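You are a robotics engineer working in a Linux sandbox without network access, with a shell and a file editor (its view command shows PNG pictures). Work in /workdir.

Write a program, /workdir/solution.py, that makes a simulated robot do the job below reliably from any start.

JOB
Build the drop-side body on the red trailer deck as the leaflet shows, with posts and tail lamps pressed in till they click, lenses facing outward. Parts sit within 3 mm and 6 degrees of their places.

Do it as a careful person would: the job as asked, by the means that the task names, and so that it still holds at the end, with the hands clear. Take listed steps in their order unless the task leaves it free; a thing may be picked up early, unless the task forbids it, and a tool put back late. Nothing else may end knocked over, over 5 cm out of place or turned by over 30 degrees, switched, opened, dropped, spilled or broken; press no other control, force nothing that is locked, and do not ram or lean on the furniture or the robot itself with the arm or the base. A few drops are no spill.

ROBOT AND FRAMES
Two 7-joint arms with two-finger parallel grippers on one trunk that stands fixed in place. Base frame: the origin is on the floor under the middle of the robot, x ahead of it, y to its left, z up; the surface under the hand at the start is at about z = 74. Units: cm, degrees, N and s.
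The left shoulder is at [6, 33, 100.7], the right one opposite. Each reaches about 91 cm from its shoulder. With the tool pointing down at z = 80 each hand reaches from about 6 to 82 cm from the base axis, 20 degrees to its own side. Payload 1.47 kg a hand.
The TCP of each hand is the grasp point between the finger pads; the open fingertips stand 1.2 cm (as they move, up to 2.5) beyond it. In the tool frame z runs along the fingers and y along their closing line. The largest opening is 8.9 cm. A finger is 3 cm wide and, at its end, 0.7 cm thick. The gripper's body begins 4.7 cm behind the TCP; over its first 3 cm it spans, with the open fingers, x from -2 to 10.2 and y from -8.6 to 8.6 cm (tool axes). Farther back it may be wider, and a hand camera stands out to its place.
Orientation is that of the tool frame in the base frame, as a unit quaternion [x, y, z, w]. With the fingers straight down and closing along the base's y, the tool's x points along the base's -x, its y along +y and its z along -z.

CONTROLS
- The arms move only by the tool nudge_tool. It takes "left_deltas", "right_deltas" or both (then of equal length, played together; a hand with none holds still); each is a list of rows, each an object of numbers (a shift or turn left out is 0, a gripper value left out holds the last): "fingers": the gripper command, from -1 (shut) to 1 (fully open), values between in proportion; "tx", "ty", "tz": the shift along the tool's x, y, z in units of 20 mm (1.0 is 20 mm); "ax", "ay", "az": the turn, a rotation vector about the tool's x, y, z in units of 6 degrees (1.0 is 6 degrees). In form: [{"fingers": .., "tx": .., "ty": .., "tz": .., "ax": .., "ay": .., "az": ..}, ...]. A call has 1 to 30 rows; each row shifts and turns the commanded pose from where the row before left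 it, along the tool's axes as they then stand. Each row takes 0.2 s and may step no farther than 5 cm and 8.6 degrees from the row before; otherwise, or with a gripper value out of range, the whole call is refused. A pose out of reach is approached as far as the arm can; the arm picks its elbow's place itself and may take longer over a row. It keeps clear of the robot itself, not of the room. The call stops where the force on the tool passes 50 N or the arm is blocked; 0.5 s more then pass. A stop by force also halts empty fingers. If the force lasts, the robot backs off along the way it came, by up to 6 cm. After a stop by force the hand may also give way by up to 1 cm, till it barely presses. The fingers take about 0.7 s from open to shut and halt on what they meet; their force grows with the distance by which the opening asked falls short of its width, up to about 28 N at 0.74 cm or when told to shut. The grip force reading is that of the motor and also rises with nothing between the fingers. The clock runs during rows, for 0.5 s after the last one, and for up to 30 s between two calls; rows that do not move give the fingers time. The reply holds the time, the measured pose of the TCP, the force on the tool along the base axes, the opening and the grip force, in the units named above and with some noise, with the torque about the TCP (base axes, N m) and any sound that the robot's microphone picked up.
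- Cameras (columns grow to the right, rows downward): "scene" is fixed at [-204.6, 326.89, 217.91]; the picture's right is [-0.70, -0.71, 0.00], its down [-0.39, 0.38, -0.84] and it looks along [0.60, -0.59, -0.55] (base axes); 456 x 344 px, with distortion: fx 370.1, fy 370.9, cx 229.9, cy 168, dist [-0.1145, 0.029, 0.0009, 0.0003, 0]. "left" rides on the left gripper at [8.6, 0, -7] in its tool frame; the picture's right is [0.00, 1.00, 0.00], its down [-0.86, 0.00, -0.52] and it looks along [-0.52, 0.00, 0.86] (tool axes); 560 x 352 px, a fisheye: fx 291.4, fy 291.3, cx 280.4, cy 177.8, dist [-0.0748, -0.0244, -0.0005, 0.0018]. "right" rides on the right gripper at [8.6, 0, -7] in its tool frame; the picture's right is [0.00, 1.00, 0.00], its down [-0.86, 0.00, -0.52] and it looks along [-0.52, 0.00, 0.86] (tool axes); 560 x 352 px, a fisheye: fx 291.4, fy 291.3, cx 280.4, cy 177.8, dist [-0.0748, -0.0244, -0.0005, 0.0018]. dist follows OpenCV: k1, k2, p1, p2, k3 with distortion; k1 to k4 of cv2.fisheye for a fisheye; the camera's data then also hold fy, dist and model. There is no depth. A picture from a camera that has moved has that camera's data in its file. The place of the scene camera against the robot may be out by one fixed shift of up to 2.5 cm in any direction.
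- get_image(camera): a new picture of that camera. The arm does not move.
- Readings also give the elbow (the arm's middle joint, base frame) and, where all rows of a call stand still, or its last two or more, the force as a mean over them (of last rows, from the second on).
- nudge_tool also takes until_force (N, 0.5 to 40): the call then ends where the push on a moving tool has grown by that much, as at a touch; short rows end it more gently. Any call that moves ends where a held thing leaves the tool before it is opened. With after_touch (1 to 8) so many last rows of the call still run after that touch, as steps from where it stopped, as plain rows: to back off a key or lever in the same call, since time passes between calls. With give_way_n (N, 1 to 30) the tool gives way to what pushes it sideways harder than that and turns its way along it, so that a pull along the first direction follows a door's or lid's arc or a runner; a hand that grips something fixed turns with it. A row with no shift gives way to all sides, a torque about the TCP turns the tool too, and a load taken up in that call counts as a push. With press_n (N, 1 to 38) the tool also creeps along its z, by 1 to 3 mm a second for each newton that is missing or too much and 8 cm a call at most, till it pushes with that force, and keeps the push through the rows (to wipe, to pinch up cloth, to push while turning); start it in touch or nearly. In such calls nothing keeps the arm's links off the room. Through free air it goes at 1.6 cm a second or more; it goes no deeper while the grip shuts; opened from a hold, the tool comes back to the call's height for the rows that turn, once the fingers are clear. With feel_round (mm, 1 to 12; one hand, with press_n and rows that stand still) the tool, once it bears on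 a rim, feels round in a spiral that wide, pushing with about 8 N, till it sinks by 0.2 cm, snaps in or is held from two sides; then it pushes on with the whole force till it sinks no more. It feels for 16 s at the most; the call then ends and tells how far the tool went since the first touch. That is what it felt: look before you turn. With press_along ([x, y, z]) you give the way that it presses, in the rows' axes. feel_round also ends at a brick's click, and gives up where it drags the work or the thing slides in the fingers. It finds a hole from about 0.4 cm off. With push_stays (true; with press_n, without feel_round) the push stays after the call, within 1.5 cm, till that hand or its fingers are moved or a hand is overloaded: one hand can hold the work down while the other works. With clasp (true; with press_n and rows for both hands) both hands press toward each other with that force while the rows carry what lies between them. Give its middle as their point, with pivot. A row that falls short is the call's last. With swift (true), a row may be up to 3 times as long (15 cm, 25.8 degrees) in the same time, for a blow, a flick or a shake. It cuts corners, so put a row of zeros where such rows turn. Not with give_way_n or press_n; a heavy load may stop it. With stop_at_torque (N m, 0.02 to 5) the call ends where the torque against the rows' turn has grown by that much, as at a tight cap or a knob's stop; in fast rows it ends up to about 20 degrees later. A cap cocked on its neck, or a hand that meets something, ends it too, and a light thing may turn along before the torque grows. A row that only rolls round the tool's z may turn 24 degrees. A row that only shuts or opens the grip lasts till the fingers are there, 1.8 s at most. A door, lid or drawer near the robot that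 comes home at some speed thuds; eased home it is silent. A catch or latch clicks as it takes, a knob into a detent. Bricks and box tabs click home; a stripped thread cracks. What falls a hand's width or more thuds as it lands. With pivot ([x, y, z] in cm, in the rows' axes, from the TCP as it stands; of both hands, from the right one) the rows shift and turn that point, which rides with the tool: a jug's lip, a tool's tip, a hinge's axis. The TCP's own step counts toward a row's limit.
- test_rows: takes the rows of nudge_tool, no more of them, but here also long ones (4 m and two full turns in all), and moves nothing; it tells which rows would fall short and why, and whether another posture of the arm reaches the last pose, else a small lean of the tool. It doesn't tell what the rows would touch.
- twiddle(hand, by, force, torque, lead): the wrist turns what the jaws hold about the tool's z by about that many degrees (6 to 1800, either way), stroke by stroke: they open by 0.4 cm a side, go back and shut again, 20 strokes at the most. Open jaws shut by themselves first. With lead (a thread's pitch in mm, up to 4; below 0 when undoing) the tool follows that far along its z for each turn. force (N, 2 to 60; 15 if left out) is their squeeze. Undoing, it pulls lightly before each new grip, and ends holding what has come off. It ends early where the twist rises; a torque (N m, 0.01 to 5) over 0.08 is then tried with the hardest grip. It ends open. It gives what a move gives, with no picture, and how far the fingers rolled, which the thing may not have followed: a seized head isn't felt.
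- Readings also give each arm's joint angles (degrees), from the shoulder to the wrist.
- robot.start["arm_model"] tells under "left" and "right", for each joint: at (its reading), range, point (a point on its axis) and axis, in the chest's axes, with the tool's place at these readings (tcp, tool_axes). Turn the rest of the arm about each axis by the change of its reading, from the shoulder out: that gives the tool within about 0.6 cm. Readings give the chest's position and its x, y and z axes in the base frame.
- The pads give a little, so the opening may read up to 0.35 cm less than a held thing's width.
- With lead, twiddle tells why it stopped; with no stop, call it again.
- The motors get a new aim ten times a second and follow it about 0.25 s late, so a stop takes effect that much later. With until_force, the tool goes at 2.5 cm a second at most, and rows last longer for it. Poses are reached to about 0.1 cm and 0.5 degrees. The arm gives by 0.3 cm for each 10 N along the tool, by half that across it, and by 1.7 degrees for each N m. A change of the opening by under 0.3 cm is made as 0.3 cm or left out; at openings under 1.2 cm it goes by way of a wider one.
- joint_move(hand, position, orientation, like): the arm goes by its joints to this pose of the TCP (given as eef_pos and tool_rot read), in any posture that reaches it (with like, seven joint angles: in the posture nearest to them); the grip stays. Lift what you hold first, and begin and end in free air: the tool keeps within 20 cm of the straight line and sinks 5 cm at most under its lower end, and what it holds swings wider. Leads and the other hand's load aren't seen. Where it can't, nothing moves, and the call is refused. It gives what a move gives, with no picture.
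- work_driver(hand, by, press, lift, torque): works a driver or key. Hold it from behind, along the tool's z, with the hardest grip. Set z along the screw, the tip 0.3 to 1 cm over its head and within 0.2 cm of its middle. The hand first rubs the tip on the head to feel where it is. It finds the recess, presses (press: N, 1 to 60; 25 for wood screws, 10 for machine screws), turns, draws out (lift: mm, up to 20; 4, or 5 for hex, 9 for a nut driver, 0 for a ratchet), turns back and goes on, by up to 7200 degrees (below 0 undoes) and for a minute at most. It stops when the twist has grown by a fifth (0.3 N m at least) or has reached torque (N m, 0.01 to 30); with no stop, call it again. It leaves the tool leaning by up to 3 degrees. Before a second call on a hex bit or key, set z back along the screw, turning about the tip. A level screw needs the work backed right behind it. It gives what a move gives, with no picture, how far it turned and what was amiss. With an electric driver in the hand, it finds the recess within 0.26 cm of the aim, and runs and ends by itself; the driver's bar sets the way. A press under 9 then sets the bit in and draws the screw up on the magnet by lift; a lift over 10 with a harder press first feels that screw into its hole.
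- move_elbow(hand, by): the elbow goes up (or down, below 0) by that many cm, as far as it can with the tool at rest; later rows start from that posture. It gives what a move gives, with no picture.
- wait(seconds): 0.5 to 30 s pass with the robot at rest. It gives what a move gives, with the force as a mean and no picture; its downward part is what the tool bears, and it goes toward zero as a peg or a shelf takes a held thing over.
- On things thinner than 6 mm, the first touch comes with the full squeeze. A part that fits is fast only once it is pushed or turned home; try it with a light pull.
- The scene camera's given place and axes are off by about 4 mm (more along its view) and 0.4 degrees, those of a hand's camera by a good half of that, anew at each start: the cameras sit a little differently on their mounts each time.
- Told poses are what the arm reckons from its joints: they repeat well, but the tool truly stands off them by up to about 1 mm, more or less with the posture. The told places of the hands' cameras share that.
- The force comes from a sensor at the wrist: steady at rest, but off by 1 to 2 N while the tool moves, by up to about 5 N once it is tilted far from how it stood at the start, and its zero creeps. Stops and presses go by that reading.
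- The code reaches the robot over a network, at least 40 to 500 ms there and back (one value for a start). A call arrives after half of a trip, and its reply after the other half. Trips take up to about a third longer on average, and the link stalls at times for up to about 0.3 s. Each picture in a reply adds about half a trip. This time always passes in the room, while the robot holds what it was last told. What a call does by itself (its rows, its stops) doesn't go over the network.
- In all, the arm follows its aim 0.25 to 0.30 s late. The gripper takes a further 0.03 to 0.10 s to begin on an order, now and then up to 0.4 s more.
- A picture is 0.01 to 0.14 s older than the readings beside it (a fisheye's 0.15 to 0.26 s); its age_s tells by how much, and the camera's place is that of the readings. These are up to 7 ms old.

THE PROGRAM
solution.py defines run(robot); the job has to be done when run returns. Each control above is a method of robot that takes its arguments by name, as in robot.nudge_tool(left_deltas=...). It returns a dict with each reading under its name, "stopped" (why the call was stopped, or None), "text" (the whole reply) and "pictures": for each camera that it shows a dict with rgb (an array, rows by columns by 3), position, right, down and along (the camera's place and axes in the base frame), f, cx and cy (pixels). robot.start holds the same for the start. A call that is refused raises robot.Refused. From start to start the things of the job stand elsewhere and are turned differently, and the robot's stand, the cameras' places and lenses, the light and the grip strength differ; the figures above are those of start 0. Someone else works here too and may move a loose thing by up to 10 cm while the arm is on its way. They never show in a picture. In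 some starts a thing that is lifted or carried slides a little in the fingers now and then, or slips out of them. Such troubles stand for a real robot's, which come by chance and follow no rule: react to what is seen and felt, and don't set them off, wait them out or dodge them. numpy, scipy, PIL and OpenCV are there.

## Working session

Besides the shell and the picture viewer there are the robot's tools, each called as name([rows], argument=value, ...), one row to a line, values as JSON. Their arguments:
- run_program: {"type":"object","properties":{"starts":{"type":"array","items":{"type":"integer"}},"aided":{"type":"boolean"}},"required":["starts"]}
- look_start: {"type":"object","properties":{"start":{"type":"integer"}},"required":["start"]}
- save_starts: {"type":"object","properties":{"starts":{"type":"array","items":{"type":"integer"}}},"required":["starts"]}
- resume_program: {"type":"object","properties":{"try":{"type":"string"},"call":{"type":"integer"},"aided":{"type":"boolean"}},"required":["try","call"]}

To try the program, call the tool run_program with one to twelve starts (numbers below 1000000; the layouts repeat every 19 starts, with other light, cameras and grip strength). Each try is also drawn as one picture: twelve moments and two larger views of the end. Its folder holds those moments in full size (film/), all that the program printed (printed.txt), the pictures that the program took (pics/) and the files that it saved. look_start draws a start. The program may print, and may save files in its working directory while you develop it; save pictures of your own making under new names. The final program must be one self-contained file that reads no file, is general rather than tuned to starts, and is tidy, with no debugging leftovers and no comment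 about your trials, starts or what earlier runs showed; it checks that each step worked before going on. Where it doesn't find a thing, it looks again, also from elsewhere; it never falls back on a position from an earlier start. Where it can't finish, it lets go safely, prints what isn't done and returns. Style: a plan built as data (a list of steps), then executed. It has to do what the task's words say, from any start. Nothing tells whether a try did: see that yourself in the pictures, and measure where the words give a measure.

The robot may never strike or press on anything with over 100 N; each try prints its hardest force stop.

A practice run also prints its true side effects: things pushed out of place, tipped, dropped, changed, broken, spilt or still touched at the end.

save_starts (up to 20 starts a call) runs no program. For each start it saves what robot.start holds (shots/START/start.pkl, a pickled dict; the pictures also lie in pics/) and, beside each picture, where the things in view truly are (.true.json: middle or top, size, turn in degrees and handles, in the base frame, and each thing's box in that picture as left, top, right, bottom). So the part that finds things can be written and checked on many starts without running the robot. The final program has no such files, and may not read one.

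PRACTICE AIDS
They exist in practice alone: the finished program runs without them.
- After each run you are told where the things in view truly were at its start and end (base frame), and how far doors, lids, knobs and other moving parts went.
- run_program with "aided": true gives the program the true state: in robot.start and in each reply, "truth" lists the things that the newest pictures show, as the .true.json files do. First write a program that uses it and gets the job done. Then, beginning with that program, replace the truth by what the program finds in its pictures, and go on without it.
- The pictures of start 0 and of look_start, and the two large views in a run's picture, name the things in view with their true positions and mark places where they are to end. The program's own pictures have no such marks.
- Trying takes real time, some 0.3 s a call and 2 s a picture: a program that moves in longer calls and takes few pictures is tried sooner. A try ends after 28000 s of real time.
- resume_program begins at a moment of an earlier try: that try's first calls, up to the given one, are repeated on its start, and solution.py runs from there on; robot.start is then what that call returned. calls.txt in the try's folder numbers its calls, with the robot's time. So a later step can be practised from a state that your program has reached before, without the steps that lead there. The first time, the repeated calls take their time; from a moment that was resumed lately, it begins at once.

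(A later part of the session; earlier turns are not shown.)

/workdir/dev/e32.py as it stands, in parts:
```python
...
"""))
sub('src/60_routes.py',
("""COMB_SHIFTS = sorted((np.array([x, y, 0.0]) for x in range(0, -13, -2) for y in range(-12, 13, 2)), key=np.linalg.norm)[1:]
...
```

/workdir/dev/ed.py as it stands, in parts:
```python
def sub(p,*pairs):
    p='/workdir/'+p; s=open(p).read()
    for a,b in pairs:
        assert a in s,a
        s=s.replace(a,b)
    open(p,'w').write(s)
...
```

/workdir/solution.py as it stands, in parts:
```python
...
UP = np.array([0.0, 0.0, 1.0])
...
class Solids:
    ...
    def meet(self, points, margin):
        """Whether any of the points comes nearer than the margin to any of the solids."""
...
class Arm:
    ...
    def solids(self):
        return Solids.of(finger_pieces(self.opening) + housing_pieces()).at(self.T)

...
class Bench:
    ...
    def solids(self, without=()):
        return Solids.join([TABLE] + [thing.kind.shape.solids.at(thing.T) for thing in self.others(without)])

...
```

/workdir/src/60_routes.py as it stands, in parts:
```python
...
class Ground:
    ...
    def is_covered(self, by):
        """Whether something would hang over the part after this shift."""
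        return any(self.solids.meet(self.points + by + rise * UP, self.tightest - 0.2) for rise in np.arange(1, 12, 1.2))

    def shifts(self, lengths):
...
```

```bash
cd /workdir; cat src/70_builder.py; cat dev/resume.txt; cat dev/trace.py
```

```text
# ---------------------------------------------------------------- building

CLICK_FORCES = (26, 34)
STUCK_FORCE = 9  # less than it takes to lift a corner of the deck
ATTEMPTS = 12


class Builder:
    """Carries out the moves of the parts, and checks each."""

    def __init__(self, robot):
        left, right = arms = [Arm(robot, hand) for hand in HANDS]
        left.partner, right.partner = right, left
        self.bench = Bench(arms)
        self.pilot = Pilot(self.bench)
        self.scout = Scout(self.bench, self.pilot)
        self.dragged = np.zeros(3)  # how far the comb has been pulled from its place

    # ---- holding and letting go

    def grasp(self, thing, move):
        """Brings the open hand to its grip and shuts it."""
        arm, grip = move.arm, move.grip
        if arm.partner.load is None:
            self.pilot.park(arm.partner)
        if abs(arm.opening - grip.opening) > 0.2:
            arm.set_fingers(grip.opening)
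        self.pilot.travel(arm, hover(thing.T @ grip.tool))
        self.scout.confirm_part(arm.look(), thing)
        tool = thing.T @ grip.tool
        arrived = arm.slide(threshold(tool), tool, pace=1.0, until_force=7) or distance(arm.T, tool) < 0.25
        if arrived:
            arm.set_fingers(0)
        if not (arrived and grip.closes_at(arm.opening)):
            self.withdraw(arm, grip.opening)
            raise Trouble("the fingers missed the %s" % thing.kind.name)

    @staticmethod
    def withdraw(arm, opening):
        """Opens the fingers so far and backs the hand away."""
        arm.load = arm.grip = None
        arm.set_fingers(opening)
        arm.slide(threshold(arm.aim), hover(arm.aim), pace=1.5)

    @staticmethod
    def lift(arm, height):
        """Raises the hand with its load; False if that is stuck."""
        return arm.slide(moved(arm.aim, height * UP), pace=1.0, until_force=STUCK_FORCE)

    def release(self, arm, parent):
        arm.load.put(arm.load.T, parent)
        self.withdraw(arm, arm.grip.opening)

    @staticmethod
    def adopt(move):
        """Of the symmetric ways to describe how the part is held, takes the one that this move has."""
        arm, part = move.arm, move.arm.load
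        part.local, arm.grip = part.kind.twin_near(part.local, inverse(move.grip.tool)), move.grip

    # ---- the moves

    def take(self, part, move):
        """Takes the part from where it lies or from the other hand."""
        arm, giver = move.arm, part.parent
        if part.kind is POLE and giver not in (move.arm.partner, self.bench.deck):
            self.scout.misfit(self.scout.side_view(arm, part), part)
        self.grasp(part, move)
        way_out = Ground(self.bench, part).way_out(move.grip) if giver is None else []
        part.socket, part.seat = (giver, part.local) if isinstance(giver, Thing) else None, None
        off = six_of(inverse(arm.T) @ part.T @ move.grip.tool) * (1, 0, 1, 0, 1, 0)
        part.put(arm.T @ twist(off) @ inverse(move.grip.tool), arm)
        arm.load, arm.grip, arm.took_at = part, move.grip, arm.T
        for by in way_out:
            arm.slide(moved(arm.aim, by + 0.2 * UP), pace=0.5, until_force=5)
        if isinstance(giver, Arm):
            self.withdraw(giver, giver.grip.opening)
            self.pilot.park(giver)
        elif not self.lift(arm, part.kind.entry + 1.8 if giver is self.bench.deck else 3.0):
            self.release(arm, giver)
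            raise Trouble("the %s is stuck" % part.kind.name)

    def offer(self, part, move):
        """Holds the part out to the other hand."""
        arm = part.parent
        self.pilot.park(arm.partner)
        self.pilot.travel(arm, move.place @ move.grip.tool)
        self.scout.confirm_load(arm.look(), arm)

    def rest(self, part, move):
        """Lays the part down gently."""
        arm = move.arm
        self.adopt(move)
        self.pilot.park(arm.partner)
        self.pilot.travel(arm, moved(move.place @ inverse(part.local), 2.5 * UP))
        self.scout.confirm_load(arm.look(), arm)
        goal = move.place @ inverse(part.local)
        arm.slide(moved(goal, 1.5 * UP), moved(goal, -0.5 * UP), pace=0.25, until_force=2.5)
        self.release(arm, None)
        part.put(moved(move.place, -0.04 * UP), None)

    def drag(self, holder, move):
        """Slides a holder over the table."""
        arm, by = move.arm, move.place[:3, 3] - holder.T[:3, 3]
        self.grasp(holder, move)
        start, body = arm.aim, self.bench.shape_of(holder).body.at(holder.T)
        leaning = [thing for thing in self.bench.things if thing.kind.entry and thing.parent is None
                   and thing.kind.shape.body.at(thing.T).touches(body, 0.6)]
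        arm.slide(moved(start, drag_corner(by)), moved(start, by), pace=0.5, until_force=12)
        gone = (arm.T - start)[:3, 3] * (1, 1, 0)
        holder.put(moved(holder.T, gone), None)
        self.dragged += gone
        self.withdraw(arm, move.grip.opening)
        for part in leaning:
            part.lose()
        if leaning:
            raise Trouble("the %s had to be pulled from under a part" % holder.kind.name)
        if np.linalg.norm(gone) < 0.5 * np.linalg.norm(by):
            raise Trouble("the %s does not budge" % holder.kind.name)

    def sweep(self, part, move):
        """Pulls the part along with the shut fingers pressed on it; it then has to be looked for."""
        arm, tool = move.arm, part.T @ move.grip.tool
        self.pilot.park(arm.partner)
        arm.set_fingers(0)
        self.pilot.travel(arm, hover(tool))
        if not arm.slide(threshold(tool), moved(tool, 0.5 * UP), moved(tool, -1.5 * UP), pace=0.4, until_force=2.5):
            arm.slide(moved(arm.aim, (move.place - part.T)[:3, 3]), pace=0.3, press_n=4, press_along=arm.downward)
        arm.slide(moved(arm.aim, 3 * UP), hover(moved(arm.aim, 2 * UP)), pace=1.5)
        part.put(move.place, None)
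        part.lose()
        raise Trouble("the %s had to be pulled into the open" % part.kind.name)

    def seat(self, part, move):
        """Lines the part up with its seat by the camera, lowers it in, presses it home if it clicks, and lets go."""
        arm, deck, entry = move.arm, self.bench.deck, part.kind.entry
        self.adopt(move)
        self.pilot.park(arm.partner)
        for attempt in range(3):
            self.pilot.travel(arm, moved(deck.T @ move.seat @ inverse(part.local), (entry + 1.8) * UP))
            view = arm.look()
            self.scout.confirm(view, deck, (deck.T @ move.seat)[:3, 3])
            from_holder = part.socket is not None and part.socket[0] is not deck
            loosely_known = part.kind is POLE or (part.kind.is_long and not from_holder)
            self.scout.confirm_load(view, arm, in_doubt=attempt > 0 or loosely_known)
            goal, part.socket = deck.T @ move.seat @ inverse(part.local), (deck, move.seat)
            sag = max(0.0, (goal - deck.T @ move.seat @ move.grip.tool)[2, 3]) if part.kind.clicks else 0.0
            if self.insert(arm, goal, part.kind, sag) or not self.lift(arm, goal[2, 3] + entry + 1.8 - arm.aim[2, 3]):
                break
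        else:
            raise Trouble("the %s does not go in" % part.kind.name)
        if part.kind.clicks:
            self.press(arm, CLICK_FORCES)
        self.release(arm, deck)
        part.local = move.seat
        if part.kind.clicks and not arm.clicked:
            self.scout.misfit(arm.look(), part)
            self.press_from_above(arm, part)
            part.local = move.seat
        self.check_seat(part, move)

    @staticmethod
    def insert(arm, goal, kind, sag):
        """Lowers the part into its socket, feeling for it if it lands on the rim; True if it got low enough.

        The part seems to have sunk in the fingers by sag; that counts only once the socket has been felt.
        """
        def height():
            return arm.T[2, 3] - goal[2, 3]

        enough = min(0.9, 0.6 * kind.entry + 0.1 * kind.clicks)
        arm.slide(moved(goal, (kind.entry + 1.3) * UP), pace=1.0)
        arm.clicked, landed = False, np.inf
        while landed - height() > 0.3:
            arm.slide(moved(arm.aim, (goal[2, 3] - 0.6 - arm.aim[2, 3]) * UP), pace=0.3, until_force=5)
            landed = height()
            if landed + sag > enough:
                arm.slide(still=4, press_n=8, feel_round=4, press_along=arm.downward)
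            if np.linalg.norm((arm.T - goal)[:2, 3]) > (1.0 if kind.clicks else 0.55):
                break
            if height() + (0 if "sank" in str(arm.stopped) else sag) <= enough:
                return True
        return False

    @staticmethod
    def press(arm, forces):
        """Pushes down, harder each time, till a click is heard, and eases off after each push."""
        for force in forces:
            bottom = moved(arm.aim, -4.0 * UP)
            if not arm.clicked and arm.slide(bottom, pace=0.15, until_force=force):
                arm.aim = bottom
                arm.slide(moved(bottom, (arm.T - bottom)[2, 3] * UP), pace=0.5)

    def press_from_above(self, arm, part):
        """Pushes a part home with the shut fingers."""
        top = carry(part.T, part.kind.shape.face_points)[:, 2].max()
        tool = moved(arm.aim, np.r_[part.T[:2, 3], top + 1.5] - carry(arm.aim, (0, 0, fingertip(0))))
        arm.set_fingers(0)
        self.pilot.travel(arm, tool)
        arm.slide(moved(tool, -2.0 * UP), pace=0.3, until_force=5)
        self.press(arm, CLICK_FORCES)
        arm.slide(tool, hover(tool), pace=1.5)

    def check_seat(self, part, move):
        """Counts the part as fitted if it has clicked, or if the camera shows it in its place."""
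        arm = move.arm
        if not (part.kind.clicks and arm.clicked):
            view = self.scout.checking_view(arm, part)
            if np.divide(self.scout.misfit(view, part), part.kind.slack).max() > 1 + 0.15 * part.refits:
                part.refits += 1
                raise Trouble("the %s does not sit right" % part.kind.name)
        part.local = part.seat = move.seat

    # ---- working through the plan

    def open_seats(self, step):
        return [seat for seat in step.seats if not any(thing.seat is seat for thing in self.bench.things)]

    def next_moves(self, step, shunned):
        """The part of this step that is to be moved next, and its moves."""
        bench, seats, held = self.bench, self.open_seats(step), self.bench.loads
        parts = held or sorted((thing for thing in bench.things if thing.kind is step.kind and thing.seat is None),
                               key=lambda part: part.T[0, 3])
        loose = [part for part in parts if part.parent is None]
        plans = itertools.chain(((part, plan_moves(bench, part, seats, shunned)) for part in parts),
                                ((part, plan_set_down(bench, part.parent)) for part in held),
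                                ((part, plan_clearing(bench, part) or plan_sweep(bench, part)) for part in loose))
        for part, moves in plans:
            if moves:
                return part, moves
        raise Impasse("no hand can bring a %s to its place" % step.kind.name)

    def recover(self):
        """Finds what is lost, and whatever that has knocked off the trailer."""
        while any(thing.lost for thing in self.bench.things):
            for thing in self.bench.things:
                if thing.lost:
                    self.scout.find_again(thing)
            if not self.bench.loads:
                self.scout.inspect()

    def persist(self, work, attempts=ATTEMPTS):
        """Does a piece of work, beginning anew after each trouble."""
        for _ in range(attempts):
            try:
                self.recover()
                return work()
            except Trouble as trouble:
                reason = str(trouble)
                print("Trying again:", reason)
        raise Impasse(reason)

    def fit_part(self, steps, shunned):
        """Fits one more part, and returns it: the one in hand, else one for the first of the steps that wants one."""
        step = next(step for step in steps
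                    if self.open_seats(step) and all(part.kind is step.kind for part in self.bench.loads))
        wanting = len(self.open_seats(step))
        while len(self.open_seats(step)) >= wanting:
            part, moves = self.next_moves(step, shunned)
            for move in moves:
                shunned.append(move.grip)
                getattr(self, move.act)(self.bench.comb if move.act == "drag" else part, move)
                shunned.pop()
        return part

    def return_comb(self):
        """Pushes the comb back to about where it stood."""
        def left_over(by):
            return np.linalg.norm(self.dragged + by)

        shifts = [np.array([x, y, 0.0]) for x in range(15) for y in range(-14, 15)]
        while left_over(0) > 2.5:
            helpful = sorted((by for by in shifts if left_over(by) < left_over(0) - 1), key=left_over)
            move = next(drags(self.bench, self.bench.comb, helpful), None)
            if move is None:
                return
            self.drag(self.bench.comb, move)

    def carry_out(self, step):
        """Fits the parts of a step.  After a mishap, or if the plan says so, it puts back what has come loose."""
        steps = PLAN[:PLAN.index(step) + 1]
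        for _ in range(len(step.seats) + ATTEMPTS):
            if not any(map(self.open_seats, steps)):
                break
            part = self.persist(partial(self.fit_part, steps, []))
            if part.strayed or (step.looked_over and not self.open_seats(step)):
                self.persist(self.scout.inspect)
        else:
            raise Impasse("parts keep coming loose")
        if not any(thing.parent is self.bench.comb for thing in self.bench.things):
            with suppress(Impasse):
                self.persist(self.return_comb, 3)

    def stand_back(self):
        """Lays down whatever a hand still holds, and takes both hands away."""
        for arm in self.bench.arms:
            if_possible = suppress(Trouble, arm.robot.Refused)
            with if_possible:
                for move in plan_set_down(self.bench, arm) if arm.load is not None else []:
                    self.rest(arm.load, move)
            with if_possible:
                if arm.load is not None:
                    arm.slide(moved(arm.aim, (TABLE_Z - arm.aim[2, 3]) * UP), pace=0.5, until_force=3)
                    self.release(arm, None)
            with if_possible:
                self.pilot.park(arm)


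def run(robot):
    builder = Builder(robot)
    try:
        builder.scout.survey(robot.start["pictures"])
        for step in PLAN:
            builder.carry_out(step)
    except Exception as reason:  # whatever ends the work, the hands still let go safely
        print("Stopped: %s." % reason)
    builder.stand_back()
    for step in PLAN:
        if builder.open_seats(step):
            print("Not done: %d x %s." % (len(builder.open_seats(step)), step.kind.name))
/workdir/runs/046_start123/s_0262.pkl


import pickle, time, traceback, os
np.set_printoptions(precision=2,suppress=True,linewidth=190)
LOG=open('log.txt','w',buffering=1); T0=time.time(); COUNT={'call':0,'pic':0}; CTX={}
def log(*a): print(*a,file=LOG)
def f2(v): return '['+' '.join('%.2f'%x for x in v)+']'
def wrap(cls,name,before=None,after=None):
    raw=cls.__dict__[name] if isinstance(cls,type) else globals()[name]; old=raw.__func__ if isinstance(raw,staticmethod) else raw
    def new(*a,**k):
        c=before(*a,**k) if before else None
        r=old(*a,**k)
        if after: after(r,c,*a,**k)
        return r
    if isinstance(cls,type): setattr(cls,name,staticmethod(new) if isinstance(raw,staticmethod) else new)
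    else: globals()[name]=new
def _call(self,control,**arguments):
    COUNT['call']+=1
    try: reply=control(**arguments)
    except self.robot.Refused as e: log('   REFUSED',self.hand,str(e)[:200]); raise
    CTX['reply']=reply
    try: _oldcall(self,lambda **k:reply)
    except Trouble: state(self,'DROP',self.T); raise
_oldcall=Arm._call; Arm._call=_call
def brief(t): return (t or '').replace('the force on the tool changed by as much as was asked; the commanded pose now lies on the row\'s line, as far along as the tool got','UF').replace(' hand)',')').replace('the commanded pose','cp')[:230]
def state(a,tag,goal):
    r=CTX.get('reply',{}); log('   #%d t%.0f'%(COUNT['call'],r.get('clock',0)),a.hand[0],tag,f2(a.T[:3,3]),'e',f2(a.T[:3,3]-goal[:3,3]),'%.1f'%angle_between(a.T,goal),'F',np.round(np.array(r.get(a.hand+'_wrist_force',[0,0,0])),0),'w%.2f'%a.opening,brief(a.stopped),r.get('heard') or '')
wrap(Arm,'slide',lambda a,*t,**k:a.aim,lambda r,c,a,*t,**k:state(a,'slide'+''.join(' %s%s'%(n[0],v) for n,v in k.items() if n in('until_force','press_n')),t[-1] if t else c))
wrap(Arm,'swing',None,lambda r,c,a,t,*x:state(a,'swing' if r else 'SWINGFAIL',t))
wrap(Arm,'set_fingers',None,lambda r,c,a,o:state(a,'fing%.1f'%o,a.aim))
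def _look(r,c,a):
    COUNT['call']+=1; COUNT['pic']+=1; r.name='%03d'%COUNT['pic']; d=dict(r.__dict__); d['image']=r.image.astype(np.float16); b=CTX.get('bench')
    if b: d['things']=[(t.kind.name,t.T,type(t.parent).__name__) for t in b.things if not t.lost]; d['truth']=CTX.get('truth'); d['grip']=a.grip and a.grip.tool; d['partner']=(a.partner.T,a.partner.opening)
    pickle.dump(d,open('v_%s.pkl'%r.name,'wb')); log('   #%d look'%COUNT['call'],a.hand[0],r.name)
wrap(Arm,'look',None,_look)
class Spy:
    def __init__(s,r): s.r=r
    def __getattr__(s,k): return getattr(s.r,k)
    def get_image(s,**k):
        r=s.r.get_image(**k); CTX['truth']=r.get('truth'); return r
wrap(Scout,'refit',None,lambda f,c,s,view,thing,freedom,pivot,*a,**k:None if k or len(a)>1 else log('  fit',thing.kind.name,f2(six_of(inverse(thing.T@pivot)@f.T@pivot)),'%.2f %.0f'%(f.support,f.amount)))
wrap(None,'search',None,lambda f,c,cm,shape,rests,colours,*a,**k:log('  search',' '.join('%.2f'%x.merit for x in f[:3]),np.round(carry(f[0].T,shape.centre),1)) if f and not a else None)
wrap(Scout,'refit_load',lambda s,v,a,*x:a.load.T@a.grip.tool,lambda r,c,s,v,a,*x:log('  fit load',f2(six_of(inverse(c)@a.load.T@a.grip.tool)),'0.00 0'))
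_sos=Scout.sightings_on_seat
def _sos2(s,part,views):
    for v,f in _sos(s,part,views):
        log('  inspect',part.kind.name,'%.2f %.0f'%(f.support,f.amount),f2(six_of(inverse(part.T)@f.T))); yield v,f
Scout.sightings_on_seat=_sos2
wrap(Scout,'inspect',lambda s:log('INSPECT'))
wrap(Builder,'lift',None,lambda r,c,*a:r or log('  STUCK'))
wrap(Scout,'misfit',None,lambda r,c,*a:log('  misfit %.2f %.1f'%r))
wrap(Scout,'find_again',lambda s,t:log('  FIND AGAIN',t.kind.name))
def _snap(tag):
    b=CTX['bench']; idx={id(t):i for i,t in enumerate(b.things)}
    pickle.dump(dict(things=[(t.kind.name,t.local,t.parent.hand if isinstance(t.parent,Arm) else idx.get(id(t.parent)),None if t.seat is None else [(i,j) for i,st in enumerate(PLAN) for j,s in enumerate(st.seats) if s is t.seat][0]) for t in b.things],clutter=b.clutter,right_end=b.right_end,voxels=CTX['builder'].scout.clutter.__dict__,
        arms=[(a.mount,a.aim,a.balance,None if a.grip is None else a.load.kind.grips.index(a.grip),a.told_mount) for a in b.arms],start=CTX['start'],dragged=CTX['builder'].dragged,extra=[(t.lost,t.socket and (idx[id(t.socket[0])],t.socket[1])) for t in b.things]),open('s_%04d.pkl'%COUNT['call'],'wb'))
for _n in('take','offer','rest','drag','sweep','seat'):
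    wrap(Builder,_n,(lambda n:lambda s,p,m:log('%s %s %s lean %.0f at %s real %.0f'%(n.upper(),p.kind.name,m.arm.hand,np.degrees(np.arccos(np.clip(-(m.place@m.grip.tool)[2,2],-1,1))),f2(m.place[:3,3]),time.time()-T0)))(_n))
wrap(Builder,'next_moves',lambda s,*a:(_snap(''),log('== resume at',COUNT['call'])))
wrap(Scout,'find_again',lambda s,*a:(_snap(''),log('== resume at',COUNT['call'])))
wrap(Builder,'insert',None,lambda r,c,arm,goal,*a:log('  inserted',r,f2(arm.T[:3,3]-goal[:3,3])))
_oldinit=Trouble.__init__
def _tinit(self,*a): log('  TROUBLE',*a); _oldinit(self,*a)
Trouble.__init__=_tinit
def _init(r,c,s,robot):
    CTX['bench']=s.bench; CTX['builder']=s
wrap(Builder,'__init__',None,_init)
KINDS={k.name:k for k in (DECK,COMB,POST_BLOCK,BOW_RACK,POLE_REST,LEAFLET,TOOLBOX,LAMP,EXTINGUISHER,LAMP_BLOCK,POST,BOW,POLE,SIDE_PANEL,TAILGATE,HEADBOARD)}
_run=run
def _loud(f):
    def g(*a,**k):
        try: return f(*a,**k)
        except (Trouble,Impasse): raise
        except Exception: log(traceback.format_exc()); print(traceback.format_exc()[-600:]); raise
    return g
Builder.carry_out=_loud(Builder.carry_out)
def run(robot):
    if 'arm_model' in robot.start and robot.start['clock']<0.01:
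        CTX['start']={k:({h:{q:(x[::64,::64] if q=='rgb' else x) for q,x in p.items()} for h,p in v.items()} if k=='pictures' else v) for k,v in robot.start.items()}
    else:
        d=pickle.load(open(open('/workdir/dev/resume.txt').read().strip(),'rb')); CTX['start']=d['start']; now=robot.start; real=robot
        class Rb:
            start=d['start']
            def __getattr__(s,k): return getattr(real,k)
        robot=Rb()
        def restore(self,views):
            b=self.bench; b.clutter=d['clutter'][0 if 'right_end' in d else 1:]; b.right_end=d.get('right_end') or d['voxels']['edge']; self.clutter=Clutter.__new__(Clutter); self.clutter.__dict__.update(d['voxels']); b.things=[Thing(KINDS[n],l) for n,l,_,_ in d['things']]; b.deck=b.things[0]; CTX['builder'].dragged=d['dragged']
            for t,(_,_,p,seat) in zip(b.things,d['things']):
                t.parent=None if p is None else b.arms[HANDS.index(p)] if isinstance(p,str) else b.things[p]; t.seat=None if seat is None else PLAN[seat[0]].seats[seat[1]]
                if isinstance(p,str): t.parent.load=t
            for t,(lost,so) in zip(b.things,d['extra']): t.lost=lost; t.socket=so and (b.things[so[0]],so[1]); t.strayed=lost or (t.kind is BOW and t.parent is None)
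            for a,(m,aim,bal,g,tm) in zip(b.arms,d['arms']):
                a.read(now); a.mount,a.aim,a.balance,a.told_mount=m,aim,bal,tm; a.grip=None if g is None else a.load.kind.grips[g]
            COUNT['call']=int(open('/workdir/dev/resume.txt').read().strip()[-8:-4])
        Scout.survey=restore
    try: _run(Spy(robot))
    except Exception: log(traceback.format_exc()); print(traceback.format_exc()[-600:])
    import resource; log('END real %.0f cpu %.0f mem %d'%(time.time()-T0,time.process_time(),resource.getrusage(resource.RUSAGE_SELF).ru_maxrss/1024))

if os.path.exists('/workdir/dev/drop.txt'):
    import random
    DROP=eval(open('/workdir/dev/drop.txt').read()); RND=random.Random()
    def _let_fall(arm,why):
        log('FORCED DROP',arm.load.kind.name,why,f2(arm.load.centre)); arm.load.fallen=getattr(arm.load,'fallen',0)+1
        arm._play([{'fingers':float(min(1,2*(arm.opening+1.0)/WIDE_OPEN-1))},{'tz':0.}]); part=arm.load; arm.load=arm.grip=None; part.lose(); raise Trouble('forced drop')
    _swing=Arm.swing
    def swing(arm,target,q,*x):
        part=arm.load
        if part is not None and not getattr(part,'fallen',0) and RND.random()<DROP.get(part.kind.name,0):
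            s=RND.random()*1.15-.15; h=arm.joints+s*(q-arm.joints)
            if s>0: _swing(arm,arm.kinematics.forward(h[None])[0][0],h)
            _let_fall(arm,'swing %.2f'%s)
        return _swing(arm,target,q,*x)
    Arm.swing=swing
    _take=Builder.take
    def take(s,part,move):
        _take(s,part,move)
        if not getattr(part,'fallen',0) and part.socket and RND.random()<DROP.get(part.kind.name,0)*.3: _let_fall(move.arm,'lift')
    Builder.take=take
    _carry=Builder.carry_out
    def carry_out(s,step):
        while True:
            try: return _carry(s,step)
            except Impasse as e:
                log('GIVE UP',e); s.stand_back()
                loose=[t for t in s.bench.things if t.kind is step.kind and t.seat is None]; t=max(loose,key=lambda t:(t.lost,t.parent is None))
                if t.lost: t.put(shift(0,300,0),None)
                t.seat=s.open_seats(step)[0]
                for o in s.bench.things: o.lost=False
    Builder.carry_out=carry_out
def _found(r,c,s,t):
    s.pilot; tr=[x for x in CTX.get('truth') or [] if t.kind.name.split()[-1] in x['name']]
    x=min(tr,key=lambda x:np.linalg.norm(x['centre']-t.centre)) if tr else None
    log('  FOUND',f2(t.centre),'up',f2(t.T[2,:3]),type(t.parent).__name__,'truth',x and (f2(x['centre']-t.centre),x['tilt']))
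wrap(Scout,'find_again',None,_found)
if os.path.exists('/workdir/dev/limit.txt'):
    LEFT=[int(open('/workdir/dev/limit.txt').read())]
    def _count(r,c,*a):
        LEFT[0]-=1
        if LEFT[0]<=0: raise Impasse('dev limit')
    wrap(Builder,'fit_part',None,_count)
def _tru(t):
    tr=[x for x in CTX.get('truth') or [] if t.kind.name.split()[-1] in x['name']]
    x=min(tr,key=lambda x:np.linalg.norm(x['centre']-t.centre)) if tr else None
    return '' if x is None else 'truth-belief %s'%f2((x['centre']-t.centre)@t.T[:3,:3])
wrap(Scout,'confirm_from_side',lambda s,a:(a.load,a.load.T,a.load.centre),lambda r,c,s,a:log('  SIDE',f2((c[0].centre-c[2])@c[1][:3,:3]),'%.1f'%angle_between(c[1],c[0].T),_tru(c[0])))

if os.path.exists('/workdir/dev/knock.txt'):
    import random
    KNOCK=eval(open('/workdir/dev/knock.txt').read())
    def _knock(r,c,s,steps,sh):
        step=r
        for after,name in list(KNOCK):
            if step.kind.name==after:
                KNOCK.remove((after,name)); b=s.bench; part=[t for t in b.things if t.kind.name==name and t.seat is not None][0]; seat=part.seat
                log('KNOCK',name); part.seat=None; ms=plan_moves(b,part,[seat])
                if not ms: part.seat=seat; log('  cannot'); continue
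                arm=ms[0].arm; s.take(part,ms[0]); spot=Router(b,part,[]).free_spots; spot=[p for p in spot if p[2]<75] or spot; rnd=random.Random()
                goal=moved(arm.aim,spot[0]+(rnd.uniform(-2,2),rnd.uniform(-2,2),part.kind.shape.radius*.5+5)-part.centre)
                with suppress(Trouble): s.pilot.travel(arm,goal)
                arm.load=arm.grip=None; arm.set_fingers(arm.opening+1.5); arm.slide(moved(arm.aim,8*UP))
                part.put(b.deck.T@seat,b.deck); part.local=part.seat=seat; part.socket=(b.deck,seat); r.strayed=True
    wrap(Builder,'fit_part',None,_knock)
```

```bash
cd /workdir; PYTHONPATH=dev python - <<'E'
from ed import sub
sub('src/60_routes.py',("""        return any(self.solids.meet(self.points + by + rise * UP, self.tightest - 0.2) for rise in np.arange(1, 12, 1.2))
""","""        rises = np.arange(1, 12, 1.2)
        return any(self.solids.meet(self.points + by + rise * UP, self.tightest - 0.2) for rise in rises)
"""))
E
cp -r src dev/src_e40; ./build.sh; python -m pyflakes solution.py 2>&1 | head; ./build.sh dev/trace.py; df -h /workdir | tail -1; du -sh runs
```

```text
2750 solution.py
python3.13: No module named pyflakes
2913 solution.py
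/dev/vda        252G   21G   61G  26% /
20G	runs
```

run_program(starts=[132,133,134,135,136,137,138,139])

```text
start 132: the program ran to its end; ended at 1319 s after 595 calls; force stops 0; side effects: none; picture: runs/049_start132/film.png
truly, at the start (base frame, cm): trailer deck middle [54.0, -14.5, 76.3], turned -15.0 degrees; side panel middle [66.8, 26.0, 77.1], turned -87.0 degrees; side panel middle [70.0, 26.2, 77.1], turned -87.0 degrees; side panel middle [73.3, 26.4, 77.1], turned -87.0 degrees; side panel middle [76.6, 26.6, 77.1], turned -87.0 degrees; striped tailgate middle [79.9, 26.8, 77.1], turned -87.0 degrees; headboard middle [83.2, 27.0, 78.2], turned -87.0 degrees; roof bow middle [52.4, -40.4, 79.0], turned -97.0 degrees; roof bow middle [56.4, -40.9, 79.0], turned -97.0 degrees; roof bow middle [60.3, -41.4, 79.0], turned -97.0 degrees; ridge pole middle [81.6, -12.4, 77.4], turned -88.0 degrees; model toolbox middle [39.6, 31.8, 75.5], turned 179.0 degrees; model fire extinguisher middle [55.7, 36.9, 76.1], turned -148.0 degrees; body post middle [73.3, -39.6, 78.5], turned -101.0 degrees; body post middle [78.0, -40.5, 78.5], turned -101.0 degrees; body post middle [71.5, -49.1, 78.5], turned -101.0 degrees
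truly, at the end (base frame, cm): trailer deck middle [54.0, -14.6, 76.3], turned -15.0 degrees; side panel middle [44.6, -20.4, 80.9], turned -15.0 degrees; side panel middle [48.8, -5.0, 80.9], turned -15.0 degrees; side panel middle [64.2, -9.0, 80.9], turned -15.0 degrees; side panel middle [60.2, -24.4, 80.9], turned -15.0 degrees; striped tailgate middle [70.0, -18.7, 80.9], turned -105.0 degrees; headboard middle [39.0, -10.6, 82.0], turned -105.0 degrees; roof bow middle [38.9, -10.6, 87.8], turned 75.0 degrees; roof bow middle [54.5, -14.7, 87.8], turned -105.0 degrees; roof bow middle [70.0, -18.7, 87.8], turned -105.0 degrees; ridge pole middle [54.5, -14.6, 91.2], turned 166.0 degrees; model toolbox middle [34.5, -12.1, 79.3], turned 165.0 degrees; model fire extinguisher middle [36.3, -5.3, 79.9], turned 138.0 degrees; body post middle [56.5, -6.9, 81.1], turned 76.0 degrees; body post middle [37.0, -18.4, 81.1], turned 165.0 degrees; body post middle [52.4, -22.4, 81.1], turned 165.0 degrees
Trying again: the fingers missed the tail lamp
Trying again: the tail lamp was not where it had been
Trying again: the tail lamp is not in its place
Trying again: the post slipped out of the fingers

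start 133: the program ran to its end; ended at 1458 s after 655 calls; force stops 0; side effects: none; picture: runs/049_start133/film.png
truly, at the start (base frame, cm): trailer deck middle [62.3, -5.4, 76.3], turned -91.0 degrees; side panel middle [65.9, 35.2, 77.1], turned -117.0 degrees; side panel middle [68.8, 33.7, 77.1], turned -117.0 degrees; side panel middle [71.8, 32.2, 77.1], turned -117.0 degrees; side panel middle [74.7, 30.7, 77.1], turned -117.0 degrees; striped tailgate middle [77.6, 29.1, 77.1], turned -117.0 degrees; headboard middle [80.5, 27.6, 78.2], turned -117.0 degrees; roof bow middle [43.6, -37.4, 79.0], turned -127.0 degrees; roof bow middle [46.9, -39.7, 79.0], turned -127.0 degrees; roof bow middle [50.1, -42.1, 79.0], turned -127.0 degrees; ridge pole middle [75.6, -11.0, 77.4], turned -88.0 degrees; model toolbox middle [48.6, 38.8, 75.5], turned -99.0 degrees; model fire extinguisher middle [35.7, 36.0, 76.1], turned -87.0 degrees; body post middle [69.2, -39.7, 78.5], turned -98.0 degrees; body post middle [74.0, -40.4, 78.5], turned -98.0 degrees; body post middle [68.5, -44.4, 78.5], turned -98.0 degrees
truly, at the end (base frame, cm): trailer deck middle [62.3, -5.4, 76.3], turned -91.0 degrees; side panel middle [54.4, 2.1, 80.9], turned 89.0 degrees; side panel middle [54.2, -13.8, 80.9], turned 89.0 degrees; side panel middle [70.4, 2.0, 80.9], turned 89.0 degrees; side panel middle [70.2, -14.0, 80.9], turned 89.0 degrees; striped tailgate middle [62.1, -21.8, 80.9], turned 179.0 degrees; headboard middle [62.4, 10.1, 82.0], turned 179.0 degrees; roof bow middle [62.3, -5.8, 87.8], turned -1.0 degrees; roof bow middle [62.0, -21.8, 87.8], turned -1.0 degrees; roof bow middle [62.4, 10.1, 87.8], turned 180.0 degrees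; ridge pole middle [62.3, -5.8, 91.2], turned -91.0 degrees; model toolbox middle [60.0, 14.1, 79.3], turned -91.0 degrees; model fire extinguisher middle [67.0, 14.0, 79.9], turned -27.0 degrees; body post middle [54.1, -21.8, 81.1], turned 0.0 degrees; body post middle [70.5, 10.0, 81.1], turned -1.0 degrees; body post middle [54.3, -5.8, 81.1], turned 89.0 degrees
Trying again: the tail lamp slipped out of the fingers
Trying again: the tail lamp lies otherwise than it seemed
Trying again: the tail lamp was not where it had been
Trying again: the tail lamp had to be pulled into the open
Trying again: the tail lamp had to be pulled into the open
Trying again: the headboard slipped out of the fingers

start 134: the program ran to its end; ended at 968 s after 440 calls; force stops 0; side effects: none; picture: runs/049_start134/film.png
truly, at the start (base frame, cm): trailer deck middle [59.1, -11.0, 76.3], turned -90.0 degrees; side panel middle [61.2, 22.8, 77.1], turned -90.0 degrees; side panel middle [64.5, 22.8, 77.1], turned -90.0 degrees; side panel middle [67.8, 22.8, 77.1], turned -90.0 degrees; side panel middle [71.1, 22.8, 77.1], turned -90.0 degrees; striped tailgate middle [74.4, 22.8, 77.1], turned -90.0 degrees; headboard middle [77.7, 22.8, 78.2], turned -90.0 degrees; roof bow middle [45.7, -48.7, 79.0], turned -83.0 degrees; roof bow middle [49.7, -48.2, 79.0], turned -83.0 degrees; roof bow middle [53.7, -47.8, 79.0], turned -83.0 degrees; ridge pole middle [76.1, -16.1, 77.4], turned -99.0 degrees; model toolbox middle [34.5, 5.1, 75.5], turned 94.0 degrees; model fire extinguisher middle [74.3, 6.8, 76.1], turned 143.0 degrees; body post middle [68.8, -43.4, 78.5], turned -106.0 degrees; body post middle [73.4, -44.7, 78.5], turned -106.0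 degrees; body post middle [67.5, -48.0, 78.5], turned -106.0 degrees
truly, at the end (base frame, cm): trailer deck middle [58.9, -10.9, 76.3], turned -89.0 degrees; side panel middle [50.8, -3.6, 80.9], turned 91.0 degrees; side panel middle [51.1, -19.5, 80.9], turned 91.0 degrees; side panel middle [66.8, -3.3, 80.9], turned 91.0 degrees; side panel middle [67.0, -19.3, 80.9], turned -89.0 degrees; striped tailgate middle [59.2, -27.5, 80.9], turned 1.0 degrees; headboard middle [58.7, 4.6, 82.0], turned 0.0 degrees; roof bow middle [58.7, 4.5, 87.8], turned 1.0 degrees; roof bow middle [58.9, -11.5, 87.8], turned -179.0 degrees; roof bow middle [59.1, -27.5, 87.8], turned -179.0 degrees; ridge pole middle [58.9, -11.4, 91.2], turned 91.0 degrees; model toolbox middle [56.2, 8.5, 79.3], turned -89.0 degrees; model fire extinguisher middle [63.2, 8.6, 79.9], turned -125.0 degrees; body post middle [66.9, -11.3, 81.1], turned -89.0 degrees; body post middle [66.7, 4.7, 81.1], turned -89.0 degrees; body post middle [50.9, -11.5, 81.1], turned -179.0 degrees

start 135: the program ran to its end; ended at 996 s after 466 calls; force stops 0; side effects: none; picture: runs/049_start135/film.png
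truly, at the start (base frame, cm): trailer deck middle [48.4, -2.0, 76.3], turned 153.0 degrees; side panel middle [64.3, 37.7, 77.1], turned -95.0 degrees; side panel middle [67.5, 37.5, 77.1], turned -95.0 degrees; side panel middle [70.8, 37.2, 77.1], turned -95.0 degrees; side panel middle [74.1, 36.9, 77.1], turned -95.0 degrees; striped tailgate middle [77.4, 36.7, 77.1], turned -95.0 degrees; headboard middle [80.7, 36.4, 78.2], turned -95.0 degrees; roof bow middle [39.6, -34.2, 79.0], turned -94.0 degrees; roof bow middle [43.6, -34.4, 79.0], turned -94.0 degrees; roof bow middle [47.6, -34.7, 79.0], turned -94.0 degrees; ridge pole middle [77.3, -2.0, 77.4], turned -93.0 degrees; model toolbox middle [46.5, 33.9, 75.5], turned 178.0 degrees; model fire extinguisher middle [62.7, 20.1, 76.1], turned 91.0 degrees; body post middle [73.5, -33.5, 78.5], turned -117.0 degrees; body post middle [77.8, -35.7, 78.5], turned -117.0 degrees; body post middle [71.3, -37.8, 78.5], turned -117.0 degrees
truly, at the end (base frame, cm): trailer deck middle [48.4, -2.0, 76.3], turned 153.0 degrees; side panel middle [58.7, 1.7, 80.9], turned 153.0 degrees; side panel middle [51.3, -12.5, 80.9], turned -27.0 degrees; side panel middle [44.5, 9.1, 80.9], turned -28.0 degrees; side panel middle [37.2, -5.2, 80.9], turned -27.0 degrees; striped tailgate middle [33.7, 5.6, 80.9], turned 63.0 degrees; headboard middle [62.1, -9.1, 82.0], turned 63.0 degrees; roof bow middle [62.1, -9.0, 87.8], turned 63.0 degrees; roof bow middle [47.9, -1.7, 87.8], turned -117.0 degrees; roof bow middle [33.7, 5.7, 87.8], turned -117.0 degrees; ridge pole middle [48.0, -1.8, 91.2], turned 153.0 degrees; model toolbox middle [66.8, -8.8, 79.7], turned 152.0 degrees; model fire extinguisher middle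 [63.6, -15.0, 79.9], turned -26.0 degrees; body post middle [51.6, 5.4, 81.1], turned -27.0 degrees; body post middle [30.1, -1.4, 81.1], turned 63.0 degrees; body post middle [58.5, -16.2, 81.1], turned 153.0 degrees

start 136: the program ran to its end; ended at 926 s after 454 calls; force stops 0; side effects: none; picture: runs/049_start136/film.png
truly, at the start (base frame, cm): trailer deck middle [44.8, -4.9, 76.3], turned 88.0 degrees; side panel middle [59.8, 20.5, 77.1], turned -91.0 degrees; side panel middle [63.1, 20.5, 77.1], turned -91.0 degrees; side panel middle [66.4, 20.4, 77.1], turned -91.0 degrees; side panel middle [69.7, 20.3, 77.1], turned -91.0 degrees; striped tailgate middle [73.0, 20.3, 77.1], turned -91.0 degrees; headboard middle [76.3, 20.2, 78.2], turned -91.0 degrees; roof bow middle [48.6, -45.3, 79.0], turned -69.0 degrees; roof bow middle [52.3, -43.8, 79.0], turned -69.0 degrees; roof bow middle [56.0, -42.4, 79.0], turned -69.0 degrees; ridge pole middle [74.5, -10.6, 77.4], turned -94.0 degrees; model toolbox middle [53.8, 32.1, 75.5], turned -103.0 degrees; model fire extinguisher middle [67.1, 37.3, 76.1], turned -157.0 degrees; body post middle [74.5, -34.7, 78.5], turned -119.0 degrees; body post middle [78.8, -37.0, 78.5], turned -119.0 degrees; body post middle [72.2, -38.9, 78.5], turned -119.0 degrees
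truly, at the end (base frame, cm): trailer deck middle [44.8, -4.8, 76.3], turned 88.0 degrees; side panel middle [52.5, -12.7, 80.9], turned 88.0 degrees; side panel middle [53.1, 3.3, 80.9], turned -92.0 degrees; side panel middle [36.5, -12.0, 80.9], turned 88.0 degrees; side panel middle [37.1, 4.0, 80.9], turned -92.0 degrees; striped tailgate middle [45.5, 11.6, 80.9], turned 178.0 degrees; headboard middle [44.2, -20.3, 82.0], turned -2.0 degrees; roof bow middle [44.2, -20.4, 87.8], turned -2.0 degrees; roof bow middle [44.9, -4.3, 87.8], turned 178.0 degrees; roof bow middle [45.5, 11.7, 87.8], turned 178.0 degrees; ridge pole middle [44.9, -4.3, 91.2], turned 88.0 degrees; model toolbox middle [46.5, -24.4, 79.3], turned -92.0 degrees; model fire extinguisher middle [39.5, -24.1, 79.9], turned -96.0 degrees; body post middle [53.4, 11.3, 81.1], turned -92.0 degrees; body post middle [36.2, -20.0, 81.1], turned 178.0 degrees; body post middle [52.8, -4.7, 81.1], turned 88.0 degrees
Trying again: the side panel slipped out of the fingers

start 137: the program ran to its end; ended at 1277 s after 541 calls; force stops 0; side effects: none; picture: runs/049_start137/film.png
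truly, at the start (base frame, cm): trailer deck middle [62.8, -0.1, 76.3], turned -91.0 degrees; side panel middle [69.2, 38.5, 77.1], turned -117.0 degrees; side panel middle [72.1, 37.0, 77.1], turned -117.0 degrees; side panel middle [75.0, 35.5, 77.1], turned -117.0 degrees; side panel middle [78.0, 34.0, 77.1], turned -117.0 degrees; striped tailgate middle [80.9, 32.5, 77.1], turned -117.0 degrees; headboard middle [83.8, 31.0, 78.2], turned -117.0 degrees; roof bow middle [46.4, -34.2, 79.0], turned -96.0 degrees; roof bow middle [50.4, -34.6, 79.0], turned -96.0 degrees; roof bow middle [54.3, -35.1, 79.0], turned -96.0 degrees; ridge pole middle [77.7, -7.0, 77.4], turned -91.0 degrees; model toolbox middle [47.9, 22.5, 75.5], turned 21.0 degrees; model fire extinguisher middle [67.2, 48.0, 76.1], turned 35.0 degrees; body post middle [70.5, -33.9, 78.5], turned -84.0 degrees; body post middle [75.3, -33.3, 78.5], turned -84.0 degrees; body post middle [71.1, -38.6, 78.5], turned -84.0 degrees
truly, at the end (base frame, cm): trailer deck middle [62.7, -0.1, 76.3], turned -91.0 degrees; side panel middle [54.8, 7.5, 80.9], turned 89.0 degrees; side panel middle [54.6, -8.5, 80.9], turned -91.0 degrees; side panel middle [70.9, 7.3, 80.9], turned 89.0 degrees; side panel middle [70.6, -8.8, 80.9], turned 89.0 degrees; striped tailgate middle [62.5, -16.6, 80.9], turned 179.0 degrees; headboard middle [63.0, 15.3, 82.0], turned 179.0 degrees; roof bow middle [62.7, -0.7, 87.8], turned -1.0 degrees; roof bow middle [62.5, -16.6, 87.8], turned 179.0 degrees; roof bow middle [63.0, 15.3, 87.8], turned -1.0 degrees; ridge pole middle [62.8, -0.7, 91.2], turned -91.0 degrees; model toolbox middle [60.5, 19.5, 79.3], turned -91.0 degrees; model fire extinguisher middle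 [67.6, 19.3, 79.9], turned 4.0 degrees; body post middle [54.7, -0.5, 81.1], turned -91.0 degrees; body post middle [54.9, 15.5, 81.1], turned 89.0 degrees; body post middle [54.5, -16.5, 81.1], turned -91.0 degrees
Trying again: the headboard is not in its place
Trying again: the pole rest was not where it had been
Trying again: the fingers missed the ridge pole

start 138: the program ran to its end; ended at 1121 s after 503 calls; force stops 0; side effects: none; picture: runs/049_start138/film.png
truly, at the start (base frame, cm): trailer deck middle [44.6, -22.2, 76.3], turned -2.0 degrees; side panel middle [67.0, 20.8, 77.1], turned -107.0 degrees; side panel middle [70.2, 19.9, 77.1], turned -107.0 degrees; side panel middle [73.4, 18.9, 77.1], turned -107.0 degrees; side panel middle [76.5, 18.0, 77.1], turned -107.0 degrees; striped tailgate middle [79.7, 17.1, 77.1], turned -107.0 degrees; headboard middle [82.9, 16.1, 78.2], turned -107.0 degrees; roof bow middle [42.9, -46.9, 79.0], turned -91.0 degrees; roof bow middle [46.9, -47.0, 79.0], turned -91.0 degrees; roof bow middle [50.9, -47.1, 79.0], turned -91.0 degrees; ridge pole middle [75.4, -18.0, 77.4], turned -90.0 degrees; model toolbox middle [67.4, -6.1, 75.5], turned -162.0 degrees; model fire extinguisher middle [57.3, 23.7, 76.1], turned -2.0 degrees; body post middle [68.4, -41.1, 78.5], turned -99.0 degrees; body post middle [73.1, -41.8, 78.5], turned -99.0 degrees; body post middle [67.6, -45.8, 78.5], turned -99.0 degrees
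truly, at the end (base frame, cm): trailer deck middle [44.6, -22.1, 76.3], turned -2.0 degrees; side panel middle [37.3, -13.9, 80.9], turned -2.0 degrees; side panel middle [53.3, -14.4, 80.9], turned 178.0 degrees; side panel middle [36.8, -29.9, 80.9], turned -1.0 degrees; side panel middle [52.9, -30.3, 80.9], turned -2.0 degrees; striped tailgate middle [61.1, -22.6, 80.9], turned -92.0 degrees; headboard middle [29.1, -21.6, 82.0], turned -92.0 degrees; roof bow middle [45.1, -22.1, 87.8], turned -92.0 degrees; roof bow middle [61.1, -22.6, 87.8], turned 88.0 degrees; roof bow middle [29.1, -21.6, 87.8], turned 88.0 degrees; ridge pole middle [45.2, -22.0, 91.2], turned -2.0 degrees; model toolbox middle [25.1, -24.0, 79.3], turned -2.0 degrees; model fire extinguisher middle [25.3, -17.0, 79.9], turned -44.0 degrees; body post middle [60.9, -30.6, 81.1], turned 178.0 degrees; body post middle [28.9, -29.6, 81.1], turned 178.0 degrees; body post middle [45.4, -14.1, 81.1], turned 178.0 degrees

start 139: the program ran to its end; ended at 1252 s after 539 calls; force stops 0; side effects: none; picture: runs/049_start139/film.png
truly, at the start (base frame, cm): trailer deck middle [64.7, -1.1, 76.3], turned -96.0 degrees; side panel middle [66.2, 33.0, 77.1], turned -95.0 degrees; side panel middle [69.5, 32.7, 77.1], turned -95.0 degrees; side panel middle [72.8, 32.4, 77.1], turned -95.0 degrees; side panel middle [76.1, 32.1, 77.1], turned -95.0 degrees; striped tailgate middle [79.3, 31.8, 77.1], turned -95.0 degrees; headboard middle [82.6, 31.5, 78.2], turned -95.0 degrees; roof bow middle [51.6, -37.8, 79.0], turned -89.0 degrees; roof bow middle [55.6, -37.7, 79.0], turned -89.0 degrees; roof bow middle [59.6, -37.6, 79.0], turned -89.0 degrees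; ridge pole middle [79.1, 2.5, 77.4], turned -90.0 degrees; model toolbox middle [48.5, 30.0, 75.5], turned -148.0 degrees; model fire extinguisher middle [59.0, 41.5, 76.1], turned 138.0 degrees; body post middle [72.5, -35.8, 78.5], turned -80.0 degrees; body post middle [77.3, -35.0, 78.5], turned -80.0 degrees; body post middle [73.4, -40.5, 78.5], turned -80.0 degrees
truly, at the end (base frame, cm): trailer deck middle [64.6, -1.0, 76.3], turned -95.0 degrees; side panel middle [57.2, 7.1, 80.9], turned 85.0 degrees; side panel middle [55.8, -8.9, 80.9], turned -95.0 degrees; side panel middle [73.2, 5.7, 80.9], turned 85.0 degrees; side panel middle [71.9, -10.2, 80.9], turned 85.0 degrees; striped tailgate middle [63.2, -17.5, 80.9], turned 175.0 degrees; headboard middle [66.0, 14.4, 82.0], turned 175.0 degrees; roof bow middle [64.6, -1.5, 87.8], turned -5.0 degrees; roof bow middle [63.2, -17.5, 87.8], turned -5.0 degrees; roof bow middle [66.0, 14.5, 87.8], turned -5.0 degrees; ridge pole middle [64.6, -1.4, 91.2], turned 85.0 degrees; model toolbox middle [63.8, 18.7, 79.3], turned -95.0 degrees; model fire extinguisher middle [70.8, 18.0, 79.9], turned 164.0 degrees; body post middle [58.0, 15.1, 81.1], turned -95.0 degrees; body post middle [71.1, -18.2, 81.1], turned -5.0 degrees; body post middle [56.6, -0.8, 81.1], turned -95.0 degrees
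Trying again: the post slipped out of the fingers
```

```bash
cd /workdir; grep -n "toolbox" runs/049_start135/log.txt | head -40; awk '/SEAT model toolbox|SEAT toolbox/{f=1} f{print; n++} n>32{exit}' runs/049_start135/log.txt; grep -n -A22 "^TOOLBOX" src/25_kinds.py
```

```text
153:TAKE toolbox right lean 30 at [46.44 33.78 74.00] real 247
159:  fit toolbox [-0.19 0.22 0.00 -0.00 -0.00 0.64] 0.90 56
163:SEAT toolbox right lean 30 at [66.62 -8.94 77.69] real 257
178:  fit toolbox [0.01 -0.13 0.35 0.44 0.12 0.26] 0.92 60
660:  fit toolbox [0.00 0.02 -0.00 0.04 0.00 0.07] 0.25 20
661:  inspect toolbox 0.25 20 [0.00 0.02 -0.00 0.04 0.00 0.07]
662:  fit toolbox [0.00 -0.00 -0.00 0.00 -0.00 0.00] 0.00 0
663:  inspect toolbox 0.00 0 [0.00 0.00 0.00 0.00 -0.00 0.00]
668:  fit toolbox [-0.07 -0.17 0.02 0.21 -0.32 0.51] 0.83 45
669:  inspect toolbox 0.83 45 [-0.06 -0.17 0.02 0.21 -0.32 0.51]
757:  fit toolbox [0.01 0.00 -0.00 0.02 0.01 -0.02] 0.20 23
758:  inspect toolbox 0.20 23 [0.01 0.00 -0.00 0.02 0.01 -0.02]
759:  fit toolbox [0.00 -0.00 0.00 0.00 -0.00 0.00] 0.00 0
760:  inspect toolbox 0.00 0 [0.00 -0.00 0.00 0.00 -0.00 0.00]
764:  fit toolbox [-0.05 -0.16 0.01 0.15 -0.05 0.36] 0.70 37
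765:  inspect toolbox 0.70 37 [-0.05 -0.15 0.01 0.15 -0.05 0.36]
SEAT toolbox right lean 30 at [66.62 -8.94 77.69] real 257
   #115 t248 r slide [46.24 33.98 91.18] e [-0.01 -0.07 -0.08] 0.3 F [ 1.  0. -1.] w2.92  
   #116 t251 r swing [66.61 -8.80 91.28] e [-0.00 0.15 0.02] 0.1 F [0. 0. 0.] w2.92  
   #117 t255 r slide u7 [66.67 -8.95 84.59] e [0.06 -0.00 0.02] 0.1 F [ 0.  0. -0.] w2.92  
   #118 look r 027
  fit deck [0.00 0.10 -0.01 -0.00 -0.02 -0.05] 0.96 332
  fit load [0.02 0.00 -0.00 -0.00 -0.05 0.00] 0.00 0
   #119 t256 r slide [66.66 -8.85 84.04] e [0.05 0.01 -0.01] 0.2 F [0. 0. 0.] w2.92  
   #120 t258 r slide u5 [66.71 -8.82 82.80] e [0.10 0.04 1.47] 0.3 F [0. 0. 0.] w2.92 stopped in row 8 (right): UF 
   #121 t262 r slide p8 [66.83 -8.57 82.22] e [0.22 0.29 -0.58] 3.0 F [ 0. -0.  1.] w2.92 stopped in row 4 (right): it sank and bears again, or is held from two sides; cp is now the measured one 
  inserted True [0.22 0.29 0.29]
   #122 t263 r fing4.4 [66.83 -8.56 82.21] e [0.00 0.01 -0.01] 0.0 F [ 0. -0.  0.] w4.41  
   #123 t265 r slide [63.72 -10.62 89.67] e [-0.02 -0.05 0.00] 0.0 F [ 0. -0.  0.] w4.41  
   #124 look r 028
  fit deck [-0.11 0.05 -0.02 0.01 -0.01 0.03] 0.93 657
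  fit toolbox [0.01 -0.13 0.35 0.44 0.12 0.26] 0.92 60
  misfit 0.38 0.5
== resume at 124
TAKE post right lean 0 at [69.28 -41.83 76.00] real 272
   #125 t267 r fing3.2 [63.76 -10.61 89.69] e [0.02 -0.04 0.02] 0.0 F [-0. -0.  0.] w3.20  
   #126 t268 r slide [56.78 -14.60 90.02] e [-0.03 -0.02 0.00] 0.2 F [ 0.  0. -0.] w3.20  
   #127 t273 r swing [61.20 -36.60 89.60] e [0.01 0.04 0.05] 0.2 F [ 0.  0. -0.] w3.20  
   #128 t276 r slide u7 [67.32 -41.82 89.23] e [0.04 0.01 -0.02] 0.1 F [ 0.  0. -0.] w3.20  
   #129 look r 029
  fit post block [0.02 -0.22 0.01 0.00 -0.00 0.26] 0.76 288
  fit post [0.02 0.04 -0.01 -0.11 -0.05 -0.71] 0.80 50
   #130 t281 r slide u7 [69.31 -42.01 81.27] e [0.04 0.00 0.02] 0.2 F [-0. -0. -0.] w3.20  
   #131 t282 r fing0.0 [69.33 -42.01 81.29] e [0.06 0.00 0.04] 0.2 F [ 0. -0.  0.] w1.60  
   #132 t283 r slide u9 [69.26 -41.99 84.33] e [-0.01 0.02 0.08] 0.2 F [ 0.  0. -0.] w1.60  
SEAT post right lean 0 at [65.57 -2.01 78.48] real 283
   #133 t285 r slide [69.23 -41.99 93.37] e [-0.04 0.02 -0.02] 0.2 F [-0. -0. -1.] w1.60  
   #134 t288 r swing [65.55 -2.10 93.39] e [0.02 -0.11 0.00] 0.2 F [-0. -0. -1.] w1.60  
   #135 t292 r slide u7 [65.49 -2.01 86.94] e [-0.04 -0.02 0.07] 0.2 F [ 0.  0. -0.] w1.60  
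```

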